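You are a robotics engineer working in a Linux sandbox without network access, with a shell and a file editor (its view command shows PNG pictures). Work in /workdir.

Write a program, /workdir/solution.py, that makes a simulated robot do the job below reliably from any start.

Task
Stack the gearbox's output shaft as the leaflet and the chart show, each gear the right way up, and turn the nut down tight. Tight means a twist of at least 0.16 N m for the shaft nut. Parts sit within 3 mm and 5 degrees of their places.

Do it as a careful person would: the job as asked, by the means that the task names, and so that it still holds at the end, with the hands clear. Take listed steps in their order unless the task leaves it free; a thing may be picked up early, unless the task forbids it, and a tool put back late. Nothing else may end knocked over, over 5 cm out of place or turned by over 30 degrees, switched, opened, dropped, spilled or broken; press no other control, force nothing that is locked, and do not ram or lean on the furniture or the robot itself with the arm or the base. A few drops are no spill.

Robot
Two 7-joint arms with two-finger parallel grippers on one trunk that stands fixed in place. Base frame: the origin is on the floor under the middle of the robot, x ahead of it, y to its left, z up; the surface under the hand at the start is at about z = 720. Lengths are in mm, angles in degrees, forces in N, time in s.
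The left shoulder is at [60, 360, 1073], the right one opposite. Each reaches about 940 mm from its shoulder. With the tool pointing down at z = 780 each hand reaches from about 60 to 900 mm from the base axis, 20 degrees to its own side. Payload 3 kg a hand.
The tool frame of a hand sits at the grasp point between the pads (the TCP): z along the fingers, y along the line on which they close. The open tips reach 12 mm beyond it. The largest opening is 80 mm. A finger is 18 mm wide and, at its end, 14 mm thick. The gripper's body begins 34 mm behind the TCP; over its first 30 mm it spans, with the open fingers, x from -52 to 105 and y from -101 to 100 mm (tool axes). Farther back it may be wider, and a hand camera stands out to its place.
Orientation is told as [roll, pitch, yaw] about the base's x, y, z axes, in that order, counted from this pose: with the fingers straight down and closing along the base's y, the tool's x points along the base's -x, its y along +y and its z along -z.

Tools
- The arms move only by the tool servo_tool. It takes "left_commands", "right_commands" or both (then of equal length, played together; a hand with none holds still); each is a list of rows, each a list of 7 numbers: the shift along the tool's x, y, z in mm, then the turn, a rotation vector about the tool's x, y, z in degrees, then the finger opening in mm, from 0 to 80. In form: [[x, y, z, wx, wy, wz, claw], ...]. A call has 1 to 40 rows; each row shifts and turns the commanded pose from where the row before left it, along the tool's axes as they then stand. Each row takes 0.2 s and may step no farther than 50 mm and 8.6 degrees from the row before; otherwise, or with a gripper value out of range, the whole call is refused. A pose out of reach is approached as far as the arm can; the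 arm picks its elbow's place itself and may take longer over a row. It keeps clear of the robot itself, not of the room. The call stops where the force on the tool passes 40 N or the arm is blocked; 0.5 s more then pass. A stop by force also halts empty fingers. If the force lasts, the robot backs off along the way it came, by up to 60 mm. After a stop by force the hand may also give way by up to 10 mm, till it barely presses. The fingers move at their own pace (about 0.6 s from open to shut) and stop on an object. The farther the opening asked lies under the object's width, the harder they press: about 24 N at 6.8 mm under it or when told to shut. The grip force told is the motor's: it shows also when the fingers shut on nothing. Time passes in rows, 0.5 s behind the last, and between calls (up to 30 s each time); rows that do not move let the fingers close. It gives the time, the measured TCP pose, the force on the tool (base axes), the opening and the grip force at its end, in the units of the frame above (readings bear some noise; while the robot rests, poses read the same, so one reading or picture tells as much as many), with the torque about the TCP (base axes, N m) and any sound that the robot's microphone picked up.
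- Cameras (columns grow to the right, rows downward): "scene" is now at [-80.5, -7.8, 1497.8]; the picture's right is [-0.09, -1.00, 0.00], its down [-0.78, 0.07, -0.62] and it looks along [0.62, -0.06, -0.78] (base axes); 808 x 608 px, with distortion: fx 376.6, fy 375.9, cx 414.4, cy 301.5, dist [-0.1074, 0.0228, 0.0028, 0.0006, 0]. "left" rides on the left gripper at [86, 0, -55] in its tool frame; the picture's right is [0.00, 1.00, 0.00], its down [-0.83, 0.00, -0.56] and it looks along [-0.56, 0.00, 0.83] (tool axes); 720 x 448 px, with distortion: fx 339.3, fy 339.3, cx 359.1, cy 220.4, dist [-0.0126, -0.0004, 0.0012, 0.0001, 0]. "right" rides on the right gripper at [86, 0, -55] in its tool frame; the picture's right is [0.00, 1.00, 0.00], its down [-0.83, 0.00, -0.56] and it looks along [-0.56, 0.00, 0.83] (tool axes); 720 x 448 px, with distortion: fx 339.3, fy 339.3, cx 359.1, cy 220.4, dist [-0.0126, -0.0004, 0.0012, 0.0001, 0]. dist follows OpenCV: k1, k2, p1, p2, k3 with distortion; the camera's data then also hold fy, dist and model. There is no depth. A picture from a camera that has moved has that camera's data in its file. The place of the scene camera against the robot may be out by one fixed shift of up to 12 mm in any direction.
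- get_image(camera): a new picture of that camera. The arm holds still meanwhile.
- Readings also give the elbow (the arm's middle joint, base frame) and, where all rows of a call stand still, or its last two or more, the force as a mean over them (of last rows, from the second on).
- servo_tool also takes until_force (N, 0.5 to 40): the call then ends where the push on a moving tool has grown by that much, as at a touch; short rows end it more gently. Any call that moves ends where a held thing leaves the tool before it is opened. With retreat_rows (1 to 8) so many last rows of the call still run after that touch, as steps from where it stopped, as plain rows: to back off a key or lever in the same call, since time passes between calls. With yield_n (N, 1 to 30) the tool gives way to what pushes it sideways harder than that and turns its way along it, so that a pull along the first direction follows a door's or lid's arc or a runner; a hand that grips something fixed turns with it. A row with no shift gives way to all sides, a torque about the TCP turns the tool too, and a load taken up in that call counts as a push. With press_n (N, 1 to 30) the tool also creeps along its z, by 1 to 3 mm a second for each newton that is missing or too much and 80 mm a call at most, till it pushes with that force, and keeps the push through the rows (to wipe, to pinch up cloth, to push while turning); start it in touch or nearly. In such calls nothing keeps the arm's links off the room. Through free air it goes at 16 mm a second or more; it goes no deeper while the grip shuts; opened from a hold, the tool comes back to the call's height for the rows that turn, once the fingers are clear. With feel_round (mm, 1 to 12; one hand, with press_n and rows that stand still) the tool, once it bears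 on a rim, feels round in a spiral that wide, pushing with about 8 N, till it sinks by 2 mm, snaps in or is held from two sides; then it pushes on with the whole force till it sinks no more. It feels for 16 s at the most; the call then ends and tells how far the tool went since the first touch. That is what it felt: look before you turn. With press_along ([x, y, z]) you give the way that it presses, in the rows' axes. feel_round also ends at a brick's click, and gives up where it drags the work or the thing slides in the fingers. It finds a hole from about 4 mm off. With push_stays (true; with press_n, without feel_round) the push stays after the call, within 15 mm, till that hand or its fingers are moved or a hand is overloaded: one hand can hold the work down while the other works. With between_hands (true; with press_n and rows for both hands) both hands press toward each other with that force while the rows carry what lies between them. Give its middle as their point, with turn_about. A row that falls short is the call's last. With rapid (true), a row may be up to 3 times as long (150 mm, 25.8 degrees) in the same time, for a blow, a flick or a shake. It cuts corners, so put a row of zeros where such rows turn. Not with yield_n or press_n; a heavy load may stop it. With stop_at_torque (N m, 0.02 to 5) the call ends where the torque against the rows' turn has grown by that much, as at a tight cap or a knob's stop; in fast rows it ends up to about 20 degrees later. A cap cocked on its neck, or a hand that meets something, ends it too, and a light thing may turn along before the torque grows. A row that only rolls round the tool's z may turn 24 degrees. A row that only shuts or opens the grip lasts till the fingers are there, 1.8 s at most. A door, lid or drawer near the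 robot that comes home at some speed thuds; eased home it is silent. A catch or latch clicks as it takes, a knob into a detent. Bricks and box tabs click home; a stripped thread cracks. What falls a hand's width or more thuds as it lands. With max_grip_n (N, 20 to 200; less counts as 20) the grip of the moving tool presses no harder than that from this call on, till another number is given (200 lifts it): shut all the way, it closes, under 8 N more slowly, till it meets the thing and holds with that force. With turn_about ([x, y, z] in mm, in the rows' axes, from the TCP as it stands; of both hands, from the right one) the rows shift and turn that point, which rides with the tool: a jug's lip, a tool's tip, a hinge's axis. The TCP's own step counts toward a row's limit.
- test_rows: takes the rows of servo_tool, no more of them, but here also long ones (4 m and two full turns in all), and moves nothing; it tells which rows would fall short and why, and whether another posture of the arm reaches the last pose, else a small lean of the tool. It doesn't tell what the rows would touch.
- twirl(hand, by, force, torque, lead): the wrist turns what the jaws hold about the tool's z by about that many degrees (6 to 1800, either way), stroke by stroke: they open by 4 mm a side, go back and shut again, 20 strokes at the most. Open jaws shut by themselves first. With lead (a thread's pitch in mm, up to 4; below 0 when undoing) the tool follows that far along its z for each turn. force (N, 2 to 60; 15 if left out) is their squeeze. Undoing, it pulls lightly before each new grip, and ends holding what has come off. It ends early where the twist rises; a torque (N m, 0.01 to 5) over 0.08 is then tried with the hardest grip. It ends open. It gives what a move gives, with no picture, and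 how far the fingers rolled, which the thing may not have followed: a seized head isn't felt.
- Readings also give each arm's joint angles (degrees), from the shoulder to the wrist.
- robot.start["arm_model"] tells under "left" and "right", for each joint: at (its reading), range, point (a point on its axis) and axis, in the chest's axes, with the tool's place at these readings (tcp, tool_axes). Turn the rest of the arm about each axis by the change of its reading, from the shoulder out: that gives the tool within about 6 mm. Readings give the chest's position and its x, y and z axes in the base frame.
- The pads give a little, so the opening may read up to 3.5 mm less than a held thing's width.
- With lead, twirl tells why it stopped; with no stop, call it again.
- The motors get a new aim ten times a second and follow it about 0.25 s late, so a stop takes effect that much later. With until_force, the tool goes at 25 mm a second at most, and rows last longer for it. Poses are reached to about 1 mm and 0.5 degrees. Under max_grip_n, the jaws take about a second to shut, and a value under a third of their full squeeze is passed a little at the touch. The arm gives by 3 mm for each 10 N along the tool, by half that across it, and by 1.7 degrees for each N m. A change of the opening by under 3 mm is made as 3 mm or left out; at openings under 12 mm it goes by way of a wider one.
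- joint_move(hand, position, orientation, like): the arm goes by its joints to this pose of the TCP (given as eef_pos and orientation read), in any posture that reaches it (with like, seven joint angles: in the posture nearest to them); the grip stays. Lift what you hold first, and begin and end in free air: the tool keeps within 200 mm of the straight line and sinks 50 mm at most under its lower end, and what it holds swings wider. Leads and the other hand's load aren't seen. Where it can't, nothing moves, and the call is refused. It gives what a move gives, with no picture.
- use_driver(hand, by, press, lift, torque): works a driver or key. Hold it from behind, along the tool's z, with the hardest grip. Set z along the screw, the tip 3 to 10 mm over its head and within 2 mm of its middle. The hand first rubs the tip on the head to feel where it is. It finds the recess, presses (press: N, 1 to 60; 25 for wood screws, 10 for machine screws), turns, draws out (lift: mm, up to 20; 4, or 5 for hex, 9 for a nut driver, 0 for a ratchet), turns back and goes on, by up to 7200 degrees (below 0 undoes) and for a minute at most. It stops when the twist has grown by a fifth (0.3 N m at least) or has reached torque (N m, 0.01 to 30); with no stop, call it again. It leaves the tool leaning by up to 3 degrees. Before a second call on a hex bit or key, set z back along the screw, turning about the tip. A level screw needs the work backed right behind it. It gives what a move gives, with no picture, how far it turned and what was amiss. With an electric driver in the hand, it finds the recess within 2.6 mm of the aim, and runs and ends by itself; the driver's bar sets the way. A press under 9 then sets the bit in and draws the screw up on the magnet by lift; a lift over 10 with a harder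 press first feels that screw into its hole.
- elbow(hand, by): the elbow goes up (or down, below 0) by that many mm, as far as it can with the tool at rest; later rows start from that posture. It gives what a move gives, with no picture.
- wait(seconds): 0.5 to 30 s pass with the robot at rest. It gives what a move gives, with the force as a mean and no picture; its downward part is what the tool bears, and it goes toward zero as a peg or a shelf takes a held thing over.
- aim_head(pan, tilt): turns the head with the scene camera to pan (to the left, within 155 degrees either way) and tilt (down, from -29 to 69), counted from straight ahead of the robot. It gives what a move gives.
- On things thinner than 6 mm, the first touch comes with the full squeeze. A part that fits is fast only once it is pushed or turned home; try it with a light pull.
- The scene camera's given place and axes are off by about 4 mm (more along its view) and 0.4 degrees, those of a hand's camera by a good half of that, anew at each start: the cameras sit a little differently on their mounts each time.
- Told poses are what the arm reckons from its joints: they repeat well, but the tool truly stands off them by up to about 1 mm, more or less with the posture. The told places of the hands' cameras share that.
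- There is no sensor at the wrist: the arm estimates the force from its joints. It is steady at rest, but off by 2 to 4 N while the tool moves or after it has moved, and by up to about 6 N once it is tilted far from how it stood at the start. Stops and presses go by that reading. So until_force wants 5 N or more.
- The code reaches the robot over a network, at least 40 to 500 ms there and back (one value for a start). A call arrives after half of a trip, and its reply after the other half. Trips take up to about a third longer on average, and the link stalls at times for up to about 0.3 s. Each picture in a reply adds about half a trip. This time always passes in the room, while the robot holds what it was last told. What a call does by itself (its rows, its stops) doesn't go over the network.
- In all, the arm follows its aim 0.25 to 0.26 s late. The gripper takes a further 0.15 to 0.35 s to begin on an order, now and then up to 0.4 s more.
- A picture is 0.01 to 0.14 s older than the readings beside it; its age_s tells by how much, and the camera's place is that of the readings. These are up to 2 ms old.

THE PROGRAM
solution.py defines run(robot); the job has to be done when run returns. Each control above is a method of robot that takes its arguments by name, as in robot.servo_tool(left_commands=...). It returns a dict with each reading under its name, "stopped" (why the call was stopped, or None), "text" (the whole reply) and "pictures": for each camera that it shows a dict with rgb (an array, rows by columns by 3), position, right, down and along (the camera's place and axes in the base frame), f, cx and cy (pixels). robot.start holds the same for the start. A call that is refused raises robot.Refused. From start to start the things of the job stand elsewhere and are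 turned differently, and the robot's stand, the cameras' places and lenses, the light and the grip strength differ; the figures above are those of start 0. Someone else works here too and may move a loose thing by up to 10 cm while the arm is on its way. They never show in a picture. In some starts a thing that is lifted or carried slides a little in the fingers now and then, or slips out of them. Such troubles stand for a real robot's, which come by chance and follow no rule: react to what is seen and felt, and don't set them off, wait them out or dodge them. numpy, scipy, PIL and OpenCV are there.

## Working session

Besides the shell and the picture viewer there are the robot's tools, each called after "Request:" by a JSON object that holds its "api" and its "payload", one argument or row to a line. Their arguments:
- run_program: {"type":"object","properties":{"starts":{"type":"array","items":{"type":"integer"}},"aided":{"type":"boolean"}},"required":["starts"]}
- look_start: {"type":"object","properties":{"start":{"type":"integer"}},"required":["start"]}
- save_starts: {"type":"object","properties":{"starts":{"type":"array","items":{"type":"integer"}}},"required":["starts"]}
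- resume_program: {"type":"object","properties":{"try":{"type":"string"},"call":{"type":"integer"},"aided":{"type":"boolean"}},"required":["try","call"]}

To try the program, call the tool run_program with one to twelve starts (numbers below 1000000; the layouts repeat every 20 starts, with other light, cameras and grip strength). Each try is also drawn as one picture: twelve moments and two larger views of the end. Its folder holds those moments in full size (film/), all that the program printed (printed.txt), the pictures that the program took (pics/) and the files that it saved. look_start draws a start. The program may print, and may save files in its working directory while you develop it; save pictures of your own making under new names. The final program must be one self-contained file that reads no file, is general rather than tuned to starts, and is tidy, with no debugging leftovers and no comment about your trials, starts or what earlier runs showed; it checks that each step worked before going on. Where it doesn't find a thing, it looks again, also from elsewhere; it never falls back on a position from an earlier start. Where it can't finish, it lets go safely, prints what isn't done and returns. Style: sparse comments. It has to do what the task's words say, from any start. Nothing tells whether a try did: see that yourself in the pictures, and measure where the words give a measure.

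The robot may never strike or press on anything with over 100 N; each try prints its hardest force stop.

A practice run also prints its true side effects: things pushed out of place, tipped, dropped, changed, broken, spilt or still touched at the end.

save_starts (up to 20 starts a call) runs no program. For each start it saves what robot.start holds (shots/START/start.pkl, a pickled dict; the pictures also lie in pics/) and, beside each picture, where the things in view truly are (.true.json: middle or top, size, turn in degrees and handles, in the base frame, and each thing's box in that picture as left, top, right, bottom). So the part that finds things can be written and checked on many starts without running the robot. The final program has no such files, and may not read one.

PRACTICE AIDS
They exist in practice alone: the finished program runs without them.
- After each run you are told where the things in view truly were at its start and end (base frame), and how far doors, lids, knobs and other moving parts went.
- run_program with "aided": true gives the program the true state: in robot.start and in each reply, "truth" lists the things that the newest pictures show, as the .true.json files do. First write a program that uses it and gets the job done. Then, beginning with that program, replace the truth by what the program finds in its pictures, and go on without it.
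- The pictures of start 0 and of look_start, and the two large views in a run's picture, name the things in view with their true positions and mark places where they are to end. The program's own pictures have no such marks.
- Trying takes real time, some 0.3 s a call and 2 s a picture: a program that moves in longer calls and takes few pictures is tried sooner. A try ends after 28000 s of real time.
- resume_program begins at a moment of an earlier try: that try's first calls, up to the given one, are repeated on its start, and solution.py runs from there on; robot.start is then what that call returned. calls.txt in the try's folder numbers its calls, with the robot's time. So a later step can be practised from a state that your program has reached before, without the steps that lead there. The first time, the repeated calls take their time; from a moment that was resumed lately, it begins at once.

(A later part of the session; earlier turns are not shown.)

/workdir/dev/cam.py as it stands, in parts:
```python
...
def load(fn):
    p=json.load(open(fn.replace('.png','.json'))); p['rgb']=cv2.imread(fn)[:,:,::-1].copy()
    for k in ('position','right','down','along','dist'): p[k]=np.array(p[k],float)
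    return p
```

```bash
cd /workdir; cut -c1-420 runs/008_start0/printed.txt | sed 's/ q \[.*//' | head -56
```

```text
ring2 58.1
ring2 58.1
STOP stopped in row 8 (left hand): the force on the tool changed by as much as was asked; the c
 t 455.4 left [544.8, 0.5, 905.9] [0.0, 0.1, -0.2] F [-0.9, -1.4, 2.1] M [0.0, -0.13, -0.22] open 58.1 23.8
DROP ring2 ['stops so far: 3, the hardest at 53 N'] [('shift sle', [545.0, 0.0, 877.0], 11), ('brass syn', [547.0, -1.0, 888.0], 13)]
needle2 35.0
 t 490.2 right [544.3, 1.0, 904.5] [0.3, -0.1, 0.2] F [1.4, -1.0, 3.5] M [0.04, -0.12, 0.1] open 35.0 24.7
   fine 5 [-0.16 -0.1   0.5 ] [1.05 0.28 1.16] [0.14 0.19 0.55]
DROP needle2 ['stops so far: 3, the hardest at 53 N'] [('brass syn', [548.0, -5.0, 885.0], 6), ('needle be', [544.0, 1.0, 888.0], 5)]
gear2 49.7
gear2 49.7
STOP stopped in row 3 (left hand): the force on the tool changed by as much as was asked; the c
 t 533.4 left [543.9, -0.1, 919.1] [0.0, 0.0, 0.0] F [-0.2, -2.0, -1.2] M [0.04, -0.02, -0.02] open 49.7 23.7
DROP gear2 ['stops so far: 3, the hardest at 53 N'] [('needle be', [544.0, 1.0, 872.0], 5), ('second ge', [546.0, 1.0, 895.0], 8)]
washer2 50.8
washer2 50.8
 t 571.7 left [544.8, 0.5, 902.6] [0.0, 0.0, -0.3] F [-0.9, -1.5, -0.2] M [0.06, 0.0, -0.15] open 50.8 24.0
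   fine 5 [ 0.01 -0.1   0.6 ] [-0.01 -0.01 -0.24] [0.25 0.33 0.15]
DROP washer2 ['stops so far: 3, the hardest at 53 N'] [('second ge', [544.0, -3.0, 868.0], 10), ('thrust wa', [546.0, 0.0, 885.0], 10)]
gear3 43.4
gear3 43.8
STOP stopped in row 8 (left hand): the force on the tool changed by as much as was asked; the c
 t 614.5 left [544.6, -0.2, 906.9] [0.0, 0.1, -0.2] F [-1.3, -1.0, -1.3] M [0.08, -0.13, 0.07] open 43.8 24.3
DROP gear3 ['stops so far: 3, the hardest at 53 N'] [('thrust wa', [546.0, -1.0, 878.0], 2), ('third gea', [545.0, 0.0, 890.0], 2)]
spacer 35.3
spacer 35.0
STOP stopped in row 5 (right hand): the force on the tool changed by as much as was asked; the 
 t 655.3 right [544.6, 1.4, 916.4] [0.3, -0.1, -0.1] F [-0.2, 0.0, -0.3] M [-0.18, -0.06, -0.09] open 35.0 23.7
DROP spacer ['stops so far: 3, the hardest at 53 N'] [('third gea', [545.0, 0.0, 889.0], 2), ('spacer ri', [545.0, 1.0, 905.0], 2)]
gear4 39.5
STOP stopped in row 2 (right hand): the force on the tool changed by as much as was asked; the 
STOP stopped in row 6 (right hand): the force on the tool changed by as much as was asked; the 
 t 689.4 right [545.7, 1.1, 932.0] [0.2, -0.2, 0.1] F [-1.4, -0.7, -2.9] M [-0.03, -0.35, -0.22] open 39.5 24.2
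DROP gear4 ['stops so far: 3, the hardest at 53 N'] [('spacer ri', [545.0, 0.0, 898.0], 2), ('fourth ge', [546.0, 0.0, 914.0], 2)]
small 49.3
small 49.3
STOP stopped in row 2 (right hand): the force on the tool changed by as much as was asked; the 
STOP stopped in row 10 (right hand): the force on the tool changed by as much as was asked; the
 t 729.9 right [543.4, 0.5, 929.1] [0.0, 0.2, 0.1] F [-0.6, -0.6, 0.0] M [0.01, -0.33, 0.09] open 49.3 23.6
DROP small ['stops so far: 3, the hardest at 53 N'] [('fourth ge', [545.0, 0.0, 906.0], 2), ('small bal', [544.0, 0.0, 923.0], 2)]
STOP stopped in row 14 (right hand): the force on the tool changed by as much as was asked; the
 t 738.6 right [543.7, 2.1, 941.1] [0.2, -0.3, -0.4] F [-1.0, 0.0, 2.4] M [0.25, -0.19, -0.03] open 28.0 0.0
('small bal', [544.0, 1.0, 922.0], 2)
nutw 34.6
STOP stopped in row 4 (right hand): the force on the tool changed by as much as was asked; the 
 t 766.7 right [542.9, 1.2, 941.3] [0.2, -0.2, -0.1] F [-1.5, -0.9, 1.0] M [0.11, -0.38, 0.13] open 34.6 24.8
DROP nutw ['stops so far: 3, the hardest at 53 N'] [('small bal', [544.0, 2.0, 922.0], 2), ('nut washe', [545.0, 1.0, 930.0], 2)]
nut 30.4
nut 30.4
[{'name': 'nut washer', 'centre': [545.0, 1.0, 930.0], 'size': [36.0, 36.0, 3.0], 'yaw': -178.0, 'tilt': 2, 'foot_top_z': [928.0, 933.0]}, {'name': 'shaft nut', 'centre': [545.0, 1.0, 980.0], 'size': [27.0, 31.0, 13.0], 'yaw': -1.0, 'tilt': 1, 'foot_top_z': [974.0, 987.0]}]
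   fine 36 [ 0.14 -0.1   2.  ] [ 0.04 -0.35 -0.07] [0.23 0.37 0.32]
STOP stopped in row 11 (right hand): the force on the tool changed by as much as was asked; the
 t 833.1 right [544.9, 0.6, 948.1] [0.0, -0.1, 2.0] F [0.0, -2.0, 0.9] M [0.1, -0.39, 0.13] open 30.4 24.3
('shaft nut', [545.0, 0.0, 938.0], 1)
 t 862.2 right [544.3, 0.4, 948.5] [0.1, 0.4, 1.8] F [-1.0, -1.9, 0.0] M [0.16, -0.13, -0.09] open 47.2 0.0
['stops so far: 3, the hardest at 53 N', 'fingers rolled: 360.0', 'strokes: 3'] None [{'name': 'shaft nut', 'centre': [545.0, 0.0, 934.0], 'size': [27.0, 31.0, 13.0], 'yaw': 2.0, 'tilt': 2, 'foot_top_z': [927.0, 941.0]}]
```

```bash
cd /workdir; ls; ls dev runs; cat dev/lib0.py; cat dev/lib1.py
```

```text
dev
pics
runs
shots
solution.py
start0
v
dev:
ba.py
cam.py
e1.py
e2.py
e3.py
e4.py
e5.py
e6.py
e7.py
kin0.py
lib0.py
lib1.py
m.py
shafts.npy
t1.py
t2.py
topng.py

runs:
002_start0
003_start0
004_start0
005_start0
006_start0
007_start0
008_start0
import numpy as np, cv2, pickle, time
from scipy.spatial.transform import Rotation as Rot
DOWN = np.diag([-1.0, 1.0, -1.0])
def rpy(r, p, y):
    return Rot.from_euler('xyz', [r, p, y], degrees=True).as_matrix() @ DOWN
def to_rpy(R):
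    return Rot.from_matrix(R @ DOWN).as_euler('xyz', degrees=True)
class Rig:
    def __init__(s, robot):
        s.r = robot; s.last = robot.start
        s.claw = {h: min(80., robot.start[h + '_opening']) if robot.start[h+'_grasp_force']<3 else 0. for h in ('left', 'right')}
        s.n = 0
    def pose(s, h):
        return np.array(s.last[h + '_eef_pos'], float), rpy(*s.last[h + '_orientation'])
    def rows(s, h, way, step=40., turn=8.):
        p, R = s.pose(h); rows = []
        for q, Q in way:
            q = np.array(q, float); Q = R if Q is None else Q
            w = Rot.from_matrix(R.T @ Q).as_rotvec()
            n = int(max(1, np.ceil(np.linalg.norm(q - p) / step), np.ceil(np.degrees(np.linalg.norm(w)) / turn)))
            d = (q - p) / n; dR = Rot.from_rotvec(w / n).as_matrix()
            for i in range(n):
                rows.append([*map(float, R.T @ d), *map(float, np.degrees(w / n)), float(s.claw[h])]); R = R @ dR
            p = q
        return rows
    def play(s, h, rows, **k):
        for i in range(0, len(rows), 40):
            s.last = s.r.servo_tool(**{h + '_commands': rows[i:i + 40]}, **k)
            if s.last['stopped']:
                print('STOP', s.last['stopped'][:90])
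                if 'passed its limit' in s.last['stopped'] and not k.get('until_force'): raise RuntimeError('force')
                break
        return s.last
    def go(s, h, p, R=None, step=40., turn=8., **k):
        return s.play(h, s.rows(h, [(p, R)], step, turn), **k)
    def rel(s, h, d, **k):
        return s.go(h, s.pose(h)[0] + d, **k)
    def grip(s, h, w, **k):
        s.claw[h] = w
        return s.play(h, [[0, 0, 0, 0, 0, 0, w]], **k)
    def pic(s, cam, name=None):
        o = s.r.get_image(camera=cam)
        p = o['pictures'][cam]
        s.n += 1
        if name: pickle.dump((p, {k: v for k, v in s.last.items() if k != 'pictures'}, o.get('truth')), open(name + '.pkl', 'wb'))
        return p
    def show(s, h, tag=''):
        l = s.last
        print(tag, 't', l['time'], h, l[h + '_eef_pos'], l[h + '_orientation'], 'F', l[h + '_force'], 'M', l[h + '_moment'], 'open', l[h + '_opening'], l[h + '_grasp_force'], 'q', l[h + '_joint angles'])
class Rig1(Rig):
    def __init__(s, robot):
        Rig.__init__(s, robot); s.cmd = {h: s.pose(h) for h in ('left', 'right')}; s.rng = np.random.default_rng(0)
    def go(s, h, p, R=None, step=40., turn=8., **k):
        p0, R0 = s.cmd[h]; R = R0 if R is None else R; p = np.array(p, float)
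        w = Rot.from_matrix(R0.T @ R).as_rotvec()
        n = int(max(1, np.ceil(np.linalg.norm(p - p0) / step), np.ceil(np.degrees(np.linalg.norm(w)) / turn)))
        dR = Rot.from_rotvec(w / n).as_matrix(); rows = []
        for i in range(n):
            rows.append([*map(float, R0.T @ (p - p0) / n), *map(float, np.degrees(w / n)), float(s.claw[h])]); R0 = R0 @ dR
        s.play(h, rows, **k)
        s.cmd[h] = s.pose(h) if s.last['stopped'] else (p, R)
        return s.last
    def rel(s, h, d, **k): return s.go(h, s.cmd[h][0] + d, **k)
    def jm(s, h, p, R, like):
        s.last = s.r.joint_move(hand=h, position=[float(v) for v in p], orientation=[float(v) for v in to_rpy(R)], like=[float(v) for v in like]); s.cmd[h] = (np.array(p, float), R)
    def fine(s, h, p, R, tol=0.12, n=40):
        p = np.array(p, float); E = []
        for i in range(n):
            q, Q = s.pose(h); e = q - p; E.append(q - s.cmd[h][0])
            if np.linalg.norm(e[:2]) < tol and np.degrees(np.linalg.norm(Rot.from_matrix(Q @ R.T).as_rotvec()[:2])) < 0.2: break
            s.go(h, p - np.mean(E, 0) + [0, 0, s.rng.uniform(0, 2)], Rot.from_euler('z', s.rng.uniform(-2, 2), degrees=True).as_matrix() @ R)
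        print('   fine', i, e.round(2), np.mean(E, 0).round(2), np.std(E, 0).round(2))
def extra(o): return [l for l in o['text'].split('\n') if not l.startswith(('left', 'right', 'chest', 'head', 'time'))]
def near(g): return [(t['name'][:9], t['centre'], t['tilt']) for t in g.last['truth'] if np.hypot(t['centre'][0] - 545, t['centre'][1]) < 60]
```

```bash
cd /workdir; cat dev/kin0.py; cat dev/cam.py; cat dev/m.py; cat dev/e7.py; grep -n -i "twirl\|rolled\|nut" runs/008_start0/printed.txt | cut -c1-400 | tail -40
```

```text
class Kin:
    def __init__(s, m, chest=(0, 0, 1073.)):
        s.at = np.array(m['at']); s.lim = np.array(m['range'], float)
        s.pt = np.array(m['point']) + chest; s.ax = np.array(m['axis']); s.ax /= np.linalg.norm(s.ax, axis=1)[:, None]
        s.tcp = np.array(m['tcp']) + chest; s.R0 = Rot.from_matrix(np.array(m['tool_axes']).T).as_matrix()
        s.K = np.array([np.cross(np.eye(3), a) for a in s.ax])
    def fk(s, q):
        q = np.atleast_2d(q); n = len(q); a = np.radians(q - s.at)
        R = np.tile(np.eye(3), (n, 1, 1)); t = np.zeros((n, 3)); P = []; Ax = []
        for i in range(7):
            P.append(R @ s.pt[i] + t); Ax.append(R @ s.ax[i])
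            R = R @ (np.eye(3) + np.sin(a[:, i, None, None]) * s.K[i] + (1 - np.cos(a[:, i, None, None])) * (s.K[i] @ s.K[i]))
            t = P[-1] - R @ s.pt[i]
        return R @ s.tcp + t, R @ s.R0, np.stack(P, 1), np.stack(Ax, 1)
    def ik(s, p, R, q, it=60, margin=4):
        q = np.atleast_2d(q).astype(float).copy()
        for _ in range(it):
            t, Q, P, Ax = s.fk(q)
            e = np.c_[(p - t) / 300, Rot.from_matrix(R @ Q.transpose(0, 2, 1)).as_rotvec()]
            J = np.concatenate([np.cross(Ax, t[:, None] - P) / 300, Ax], 2).transpose(0, 2, 1)
            d = (J.transpose(0, 2, 1) @ np.linalg.solve(J @ J.transpose(0, 2, 1) + 1e-3 * np.eye(6), e[..., None]))[..., 0]
            d /= np.maximum(1, abs(d).max(1, keepdims=True) / 0.35)
            q = np.clip(q + np.degrees(d), s.lim[:, 0] + margin, s.lim[:, 1] - margin)
        return q, np.linalg.norm(e, axis=1) < 2e-3, np.linalg.svd(J, compute_uv=False)[:, -1]
    def balls(s, q):
        t, R, P, Ax = s.fk(q); W = P[:, 5]; z = R[:, :, 2]
        x6 = t - W; x6 -= (x6 * z).sum(1)[:, None] * z; x6 /= np.linalg.norm(x6, axis=1)[:, None]
        side = np.cross(x6, z); up = Ax[:, 4] * np.sign(((P[:, 3] - W) * Ax[:, 4]).sum(1))[:, None]
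        C = [W, W + 80 * side, W + 85 * side + 80 * up, W + 60 * side + 160 * up, W + 220 * up, W + 300 * up, P[:, 3], W + 85 * x6 - 35 * z, W + 85 * x6 + 15 * z]
        return np.stack(C, 1), np.array([60, 56, 42, 52, 62, 62, 85, 54, 52.])
import numpy as np, cv2, json, pickle
def K(p): return np.array([[p['f'],0,p['cx']],[0,p.get('fy',p['f']),p['cy']],[0,0,1.]])
def A(p): return np.array([p['right'],p['down'],p['along']],float)
def ray(p,uv):
    n=cv2.undistortPoints(np.array(uv,float).reshape(-1,1,2),K(p),np.array(p['dist'],float)).reshape(-1,2)
    return np.c_[n,np.ones(len(n))]@A(p)
def onz(p,uv,z):
    r=ray(p,uv); o=np.array(p['position']); return o+r*((z-o[2])/r[:,2:3])
def proj(p,X):
    c=(np.array(X,float).reshape(-1,3)-p['position'])@A(p).T
    return cv2.projectPoints(c,np.zeros(3),np.zeros(3),K(p),np.array(p['dist'],float))[0].reshape(-1,2)
def load(fn):
    p=json.load(open(fn.replace('.png','.json'))); p['rgb']=cv2.imread(fn)[:,:,::-1].copy()
    for k in ('position','right','down','along','dist'): p[k]=np.array(p[k],float)
    return p
#!/usr/bin/env python3
import sys, cv2, numpy as np, os
# usage: m.py out cols scale files...
out, cols, sc = sys.argv[1], int(sys.argv[2]), float(sys.argv[3])
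ims=[]
for f in sys.argv[4:]:
    crop=None
    if '@' in f: f,c=f.split('@'); crop=list(map(int,c.split(',')))
    im=cv2.imread(f)
    if 'scene' not in f and 'film' not in f and not os.environ.get('NOROT'): im=im[::-1,::-1]
    if crop: im=im[crop[1]:crop[3],crop[0]:crop[2]]
    im=cv2.resize(im,None,fx=sc,fy=sc,interpolation=cv2.INTER_CUBIC if sc>1 else cv2.INTER_AREA)
    cv2.putText(im,os.path.basename(f),(3,14),0,0.5,(0,255,255),1); ims.append(im)
H=max(i.shape[0] for i in ims); W=max(i.shape[1] for i in ims)
rows=-(-len(ims)//cols); o=np.zeros((rows*H,cols*W,3),np.uint8)
for k,i in enumerate(ims): o[k//cols*H:k//cols*H+i.shape[0],k%cols*W:k%cols*W+i.shape[1]]=i
cv2.imwrite(out,o)
def run(robot):
    g = Rig1(robot)
    S = {'right': np.array([544.6, 1.0]), 'left': np.array([545.3, 0.0])}
    like = {'right': [18.2, 14.8, 19.9, 111.0, -5.9, 55.2, 40.9], 'left': [22.6, 13.4, 14.5, 112.4, -4.0, 54.7, 39.1]}
    park = {'left': [480, 400, 1050], 'right': [480, -400, 1050]}
    jobs = [('ring2', 'left', (681, 319), 59, [(10, 747), (-80, 741)], 903),
            ('needle2', 'right', (572, -88), 36, [(142, 748)], 903),
            ('gear2', 'left', (507, 319), 50, [(90, 755), (0, 755)], 903),
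            ('washer2', 'left', (665, 408), 52, [(10, 746.5), (-80, 740)], 903),
            ('gear3', 'left', (496, 150), 44, [(-130, 747), (-50, 747)], 903),
            ('spacer', 'right', (702, -361), 36, [(110, 735), (45, 735)], 903),
            ('gear4', 'right', (645, -78), 40, [(170, 746)], 907),
            ('small', 'right', (373, -357), 50, [(90, 735), (0, 735)], 912),
            ('nutw', 'right', (664, -186), 36, [(108, 744)], 928),
            ('nut', 'right', (441, -295), 28, [(23, 736), (-37, 736)], 940)]
    for nm, h, xy, D, gr, zr in jobs:
        o = 'left' if h == 'right' else 'right'
        if abs(g.cmd[o][0][1]) < 250: g.go(o, park[o], DOWN)
        R = rpy(0, 0, gr[0][0]); g.claw[h] = min(80, D + 14)
        g.go(h, [*xy, 1000], R)
        g.go(h, [*xy, 810], R, step=20); g.pic(h, nm + '_pre')
        for k, (yaw, z) in enumerate(gr):
            R = rpy(0, 0, yaw)
            g.go(h, [*xy, 775], R); g.go(h, [*xy, z], R, step=10)
            g.grip(h, 0); print(nm, g.last[h + '_opening'])
            if k < len(gr) - 1:
                xy = g.pose(h)[0][:2]
                g.grip(h, min(80, D + 14)); g.go(h, [*xy, 775], R)
        dx = (xy - g.pose(h)[0][:2]) @ R[:2, 0]
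        g.pic(h, nm + '_shut')
        g.go(h, [*xy, 1030], R)
        g.jm(h, [*S[h], 1020], DOWN, like[h])
        g.go(h, [*S[h], 990], DOWN); g.pic(h, nm + '_hover')
        P = [S[h][0] + dx, S[h][1]]
        if nm == 'nut':
            print([t for t in g.last['truth'] if 'nut' in t['name'] or 'board' in t['name']])
            g.go(h, [*P, 958], DOWN); g.fine(h, [*P, 958], DOWN, 0.2)
            g.rel(h, [0, 0, -20], step=1.5, until_force=5); g.show(h); print(near(g)[-1]); g.pic(h, nm + '_down')
            for i in range(8):
                g.last = robot.twirl(hand=h, by=360 if i < 2 else 900, lead=1.5, torque=0.25); g.show(h); print(extra(g.last), g.last['stopped'], [t for t in g.last['truth'] if 'shaft nut' in t['name']])
                g.pic(h, f'twirl{i}')
            g.cmd[h] = g.pose(h); g.grip(h, 60); g.rel(h, [0, 0, 60]); g.pic(h, 'nut_after')
            break
        g.go(h, [*P, zr + 15], DOWN, until_force=8)
        g.go(h, [*P, zr], DOWN, step=2, until_force=8 if nm != 'small' else 20); g.show(h)
        if zr < 905 and not g.last['stopped']: g.fine(h, [*P, zr], DOWN, 0.2)
        g.pic(h, nm + '_down')
        o = g.grip(h, 80); print('DROP', nm, extra(o), sorted(near(g), key=lambda t: t[1][2])[-2:])
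        if nm == 'small':
            g.go(h, [*S[h], 950], DOWN); g.grip(h, 28)
            g.go(h, [*S[h], 915], DOWN, step=2, until_force=30); g.show(h); print(near(g)[-1]); g.rel(h, [0, 0, 20]); g.claw[h] = 80
        g.go(h, [*S[h], 990], DOWN); g.pic(h, nm + '_after')
        g.go(h, [S[h][0] - 50, S[h][1], 960], DOWN); g.pic(h, nm + '_side'); g.rel(h, [0, 0, 50])
44:nutw 34.6
47:DROP nutw ['stops so far: 3, the hardest at 53 N'] [('small bal', [544.0, 2.0, 922.0], 2), ('nut washe', [545.0, 1.0, 930.0], 2)]
48:nut 30.4
49:nut 30.4
50:[{'name': 'nut washer', 'centre': [545.0, 1.0, 930.0], 'size': [36.0, 36.0, 3.0], 'yaw': -178.0, 'tilt': 2, 'foot_top_z': [928.0, 933.0]}, {'name': 'shaft nut', 'centre': [545.0, 1.0, 980.0], 'size': [27.0, 31.0, 13.0], 'yaw': -1.0, 'tilt': 1, 'foot_top_z': [974.0, 987.0]}]
54:('shaft nut', [545.0, 0.0, 938.0], 1)
56:['stops so far: 3, the hardest at 53 N', 'fingers rolled: 360.0', 'strokes: 3'] None [{'name': 'shaft nut', 'centre': [545.0, 0.0, 934.0], 'size': [27.0, 31.0, 13.0], 'yaw': 2.0, 'tilt': 2, 'foot_top_z': [927.0, 941.0]}]
58:['stops so far: 3, the hardest at 53 N', 'fingers rolled: 360.0', 'strokes: 3'] None [{'name': 'shaft nut', 'centre': [545.0, 0.0, 934.0], 'size': [27.0, 31.0, 13.0], 'yaw': 3.0, 'tilt': 2, 'foot_top_z': [926.0, 941.0]}]
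60:['stops so far: 3, the hardest at 53 N', 'fingers rolled: 192.0', 'strokes: 4', 'stopped: the twist at the wrist rose to the torque asked for'] the twist at the wrist rose to the torque asked for [{'name': 'shaft nut', 'centre': [545.0, 0.0, 933.0], 'size': [27.0, 31.0, 13.0], 'yaw': -128.0, 'tilt': 0, 'foot_top_z': [926.0, 939.0]}]
62:['stops so far: 3, the hardest at 53 N', 'fingers rolled: 2.0', 'strokes: 2', 'stopped: the twist at the wrist rose to the torque asked for'] the twist at the wrist rose to the torque asked for [{'name': 'shaft nut', 'centre': [545.0, 0.0, 933.0], 'size': [27.0, 31.0, 13.0], 'yaw': -144.0, 'tilt': 0, 'foot_top_z': [926.0, 939.0]}]
64:['stops so far: 3, the hardest at 53 N', 'fingers rolled: 2.0', 'strokes: 2', 'stopped: the twist at the wrist rose to the torque asked for'] the twist at the wrist rose to the torque asked for [{'name': 'shaft nut', 'centre': [545.0, 0.0, 933.0], 'size': [27.0, 31.0, 13.0], 'yaw': -156.0, 'tilt': 0, 'foot_top_z': [926.0, 939.0]}]
66:['stops so far: 3, the hardest at 53 N', 'fingers rolled: 2.0', 'strokes: 2', 'stopped: the twist at the wrist rose to the torque asked for'] the twist at the wrist rose to the torque asked for [{'name': 'shaft nut', 'centre': [545.0, 0.0, 932.0], 'size': [27.0, 31.0, 13.0], 'yaw': -165.0, 'tilt': 0, 'foot_top_z': [926.0, 939.0]}]
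68:['stops so far: 3, the hardest at 53 N', 'fingers rolled: 2.0', 'strokes: 2', 'stopped: the twist at the wrist rose to the torque asked for'] the twist at the wrist rose to the torque asked for [{'name': 'shaft nut', 'centre': [545.0, 0.0, 932.0], 'size': [27.0, 31.0, 13.0], 'yaw': -172.0, 'tilt': 0, 'foot_top_z': [926.0, 939.0]}]
70:['stops so far: 3, the hardest at 53 N', 'fingers rolled: 2.0', 'strokes: 2', 'stopped: the twist at the wrist rose to the torque asked for'] the twist at the wrist rose to the torque asked for [{'name': 'shaft nut', 'centre': [545.0, 0.0, 932.0], 'size': [27.0, 31.0, 13.0], 'yaw': -177.0, 'tilt': 0, 'foot_top_z': [926.0, 939.0]}]
```

View /workdir/start0/pics/000_scene.png

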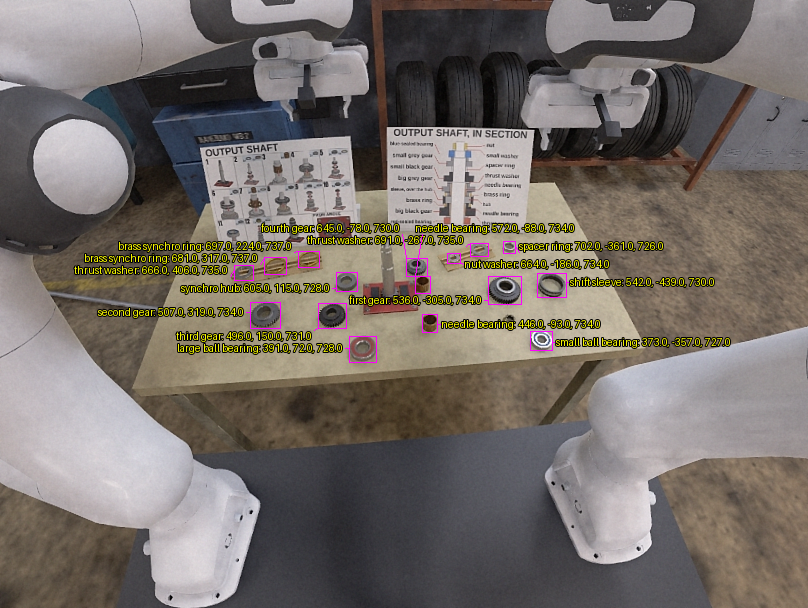

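```bash
cd /workdir; ls shots/0 shots/0/pics v | head -100; python3 -c "
import json
t=json.load(open('shots/0/pics/000_scene.true.json'))
print(type(t))
for x in (t if isinstance(t,list) else t.get('things',t)): print(x)
"; sed -n 50,57p runs/008_start0/printed.txt | cut -c1-300
```

```text
shots/0:
pics
start.pkl

shots/0/pics:
000_left.json
000_left.png
000_left.true.json
000_right.json
000_right.png
000_right.true.json
000_scene.json
000_scene.png
000_scene.true.json

v:
a.png
b.png
c.png
<class 'dict'>
{'name': 'large ball bearing', 'centre': [391.0, 72.0, 728.0], 'size': [62.0, 62.0, 16.0], 'yaw': -147.0, 'tilt': 0, 'foot_top_z': [720.0, 736.0], 'box': [349, 336, 376, 362]}
{'name': 'thrust washer', 'centre': [691.0, -267.0, 735.0], 'size': [52.0, 52.0, 4.0], 'yaw': -72.0, 'tilt': 0, 'foot_top_z': [733.0, 737.0], 'box': [470, 243, 488, 256]}
{'name': 'needle bearing', 'centre': [446.0, -93.0, 734.0], 'size': [36.0, 36.0, 29.0], 'yaw': 102.0, 'tilt': 0, 'foot_top_z': [720.0, 749.0], 'box': [422, 314, 437, 332]}
{'name': 'first gear', 'centre': [536.0, -305.0, 734.0], 'size': [83.0, 83.0, 29.0], 'yaw': -171.0, 'tilt': 0, 'foot_top_z': [720.0, 749.0], 'box': [488, 276, 521, 304]}
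{'name': 'brass synchro ring', 'centre': [697.0, 224.0, 737.0], 'size': [59.0, 59.0, 7.0], 'yaw': -80.0, 'tilt': 0, 'foot_top_z': [733.0, 740.0], 'box': [298, 251, 319, 267]}
{'name': 'synchro hub', 'centre': [605.0, 115.0, 728.0], 'size': [56.0, 56.0, 16.0], 'yaw': 155.0, 'tilt': 0, 'foot_top_z': [720.0, 736.0], 'box': [336, 272, 357, 291]}
{'name': 'shift sleeve', 'centre': [542.0, -439.0, 730.0], 'size': [70.0, 70.0, 20.0], 'yaw': 165.0, 'tilt': 0, 'foot_top_z': [720.0, 740.0], 'box': [537, 273, 566, 297]}
{'name': 'brass synchro ring', 'centre': [681.0, 317.0, 737.0], 'size': [59.0, 59.0, 7.0], 'yaw': -80.0, 'tilt': 0, 'foot_top_z': [733.0, 740.0], 'box': [264, 257, 286, 274]}
{'name': 'needle bearing', 'centre': [572.0, -88.0, 734.0], 'size': [36.0, 36.0, 29.0], 'yaw': -71.0, 'tilt': 0, 'foot_top_z': [720.0, 749.0], 'box': [415, 276, 430, 293]}
{'name': 'second gear', 'centre': [507.0, 319.0, 734.0], 'size': [75.0, 75.0, 29.0], 'yaw': -106.0, 'tilt': 0, 'foot_top_z': [720.0, 749.0], 'box': [250, 302, 280, 328]}
{'name': 'thrust washer', 'centre': [666.0, 406.0, 735.0], 'size': [52.0, 52.0, 4.0], 'yaw': -80.0, 'tilt': 0, 'foot_top_z': [733.0, 737.0], 'box': [234, 265, 253, 280]}
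{'name': 'third gear', 'centre': [496.0, 150.0, 731.0], 'size': [67.0, 67.0, 21.0], 'yaw': -14.0, 'tilt': 0, 'foot_top_z': [720.0, 741.0], 'box': [318, 303, 346, 328]}
{'name': 'spacer ring', 'centre': [702.0, -361.0, 726.0], 'size': [36.0, 36.0, 12.0], 'yaw': 92.0, 'tilt': 0, 'foot_top_z': [720.0, 732.0], 'box': [503, 241, 515, 253]}
{'name': 'fourth gear', 'centre': [645.0, -78.0, 730.0], 'size': [57.0, 57.0, 20.0], 'yaw': -106.0, 'tilt': 0, 'foot_top_z': [720.0, 740.0], 'box': [406, 258, 427, 276]}
{'name': 'small ball bearing', 'centre': [373.0, -357.0, 727.0], 'size': [50.0, 50.0, 14.0], 'yaw': 100.0, 'tilt': 0, 'foot_top_z': [720.0, 734.0], 'box': [530, 331, 552, 350]}
{'name': 'nut washer', 'centre': [664.0, -186.0, 734.0], 'size': [36.0, 36.0, 3.0], 'yaw': -72.0, 'tilt': 0, 'foot_top_z': [733.0, 736.0], 'box': [447, 253, 460, 263]}
[{'name': 'nut washer', 'centre': [545.0, 1.0, 930.0], 'size': [36.0, 36.0, 3.0], 'yaw': -178.0, 'tilt': 2, 'foot_top_z': [928.0, 933.0]}, {'name': 'shaft nut', 'centre': [545.0, 1.0, 980.0], 'size': [27.0, 31.0, 13.0], 'yaw': -1.0, 'tilt': 1, 'foot_top_z': [974.0, 987.0]}]
   fine 36 [ 0.14 -0.1   2.  ] [ 0.04 -0.35 -0.07] [0.23 0.37 0.32]
STOP stopped in row 11 (right hand): the force on the tool changed by as much as was asked; the
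 t 833.1 right [544.9, 0.6, 948.1] [0.0, -0.1, 2.0] F [0.0, -2.0, 0.9] M [0.1, -0.39, 0.13] open 30.4 24.3 q [20.7, 18.5, 16.8, 113.9, -7.1, 48.5, 39.4]
('shaft nut', [545.0, 0.0, 938.0], 1)
 t 862.2 right [544.3, 0.4, 948.5] [0.1, 0.4, 1.8] F [-1.0, -1.9, 0.0] M [0.16, -0.13, -0.09] open 47.2 0.0 q [22.9, 18.2, 14.4, 113.9, -5.6, 48.8, 38.5]
['stops so far: 3, the hardest at 53 N', 'fingers rolled: 360.0', 'strokes: 3'] None [{'name': 'shaft nut', 'centre': [545.0, 0.0, 934.0], 'size': [27.0, 31.0, 13.0], 'yaw': 2.0, 'tilt': 2, 'foot_top_z': [927.0, 941.0]}]
 t 891.5 right [544.4, 0.8, 949.0] [-0.1, 0.3, 1.9] F [0.3, -0.9, 0.1] M [-0.04, -0.05, 0.12] open 47.2 0.0 q [24.4, 18.2, 13.0, 113.7, -5.2, 49.0, 38.3]
```

```bash
cd /workdir; ls runs/008_start0 | head -80 | tr '\n' ' '; cat dev/topng.py; python3 dev/topng.py runs/008_start0; python3 dev/topng.py runs/007_start0; R=runs/008_start0; dev/m.py v/a.png 3 0.75 $R/ring2_pre.png $R/gear2_pre.png $R/nut_pre.png $R/ring2_hover.png $R/gear2_hover.png $R/nut_hover.png $R/ring2_after.png $R/gear2_after.png $R/nutw_side.png
```

```text
calls.txt film film.png gear2_after.pkl gear2_down.pkl gear2_hover.pkl gear2_pre.pkl gear2_shut.pkl gear2_side.pkl gear3_after.pkl gear3_down.pkl gear3_hover.pkl gear3_pre.pkl gear3_shut.pkl gear3_side.pkl gear4_after.pkl gear4_down.pkl gear4_hover.pkl gear4_pre.pkl gear4_shut.pkl gear4_side.pkl needle2_after.pkl needle2_down.pkl needle2_hover.pkl needle2_pre.pkl needle2_shut.pkl needle2_side.pkl nut_after.pkl nut_down.pkl nut_hover.pkl nut_pre.pkl nut_shut.pkl nutw_after.pkl nutw_down.pkl nutw_hover.pkl nutw_pre.pkl nutw_shut.pkl nutw_side.pkl pics printed.txt ring2_after.pkl ring2_down.pkl ring2_hover.pkl ring2_pre.pkl ring2_shut.pkl ring2_side.pkl small_after.pkl small_down.pkl small_hover.pkl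 small_pre.pkl small_shut.pkl small_side.pkl solution.py spacer_after.pkl spacer_down.pkl spacer_hover.pkl spacer_pre.pkl spacer_shut.pkl spacer_side.pkl twirl0.pkl twirl1.pkl twirl2.pkl twirl3.pkl twirl4.pkl twirl5.pkl twirl6.pkl twirl7.pkl washer2_after.pkl washer2_down.pkl washer2_hover.pkl washer2_pre.pkl washer2_shut.pkl washer2_side.pkl import pickle,cv2,glob,sys
for f in glob.glob(sys.argv[1]+'/*.pkl'):
    p=pickle.load(open(f,'rb'))[0]; cv2.imwrite(f.replace('.pkl','.png'),p['rgb'][:,:,::-1])
```

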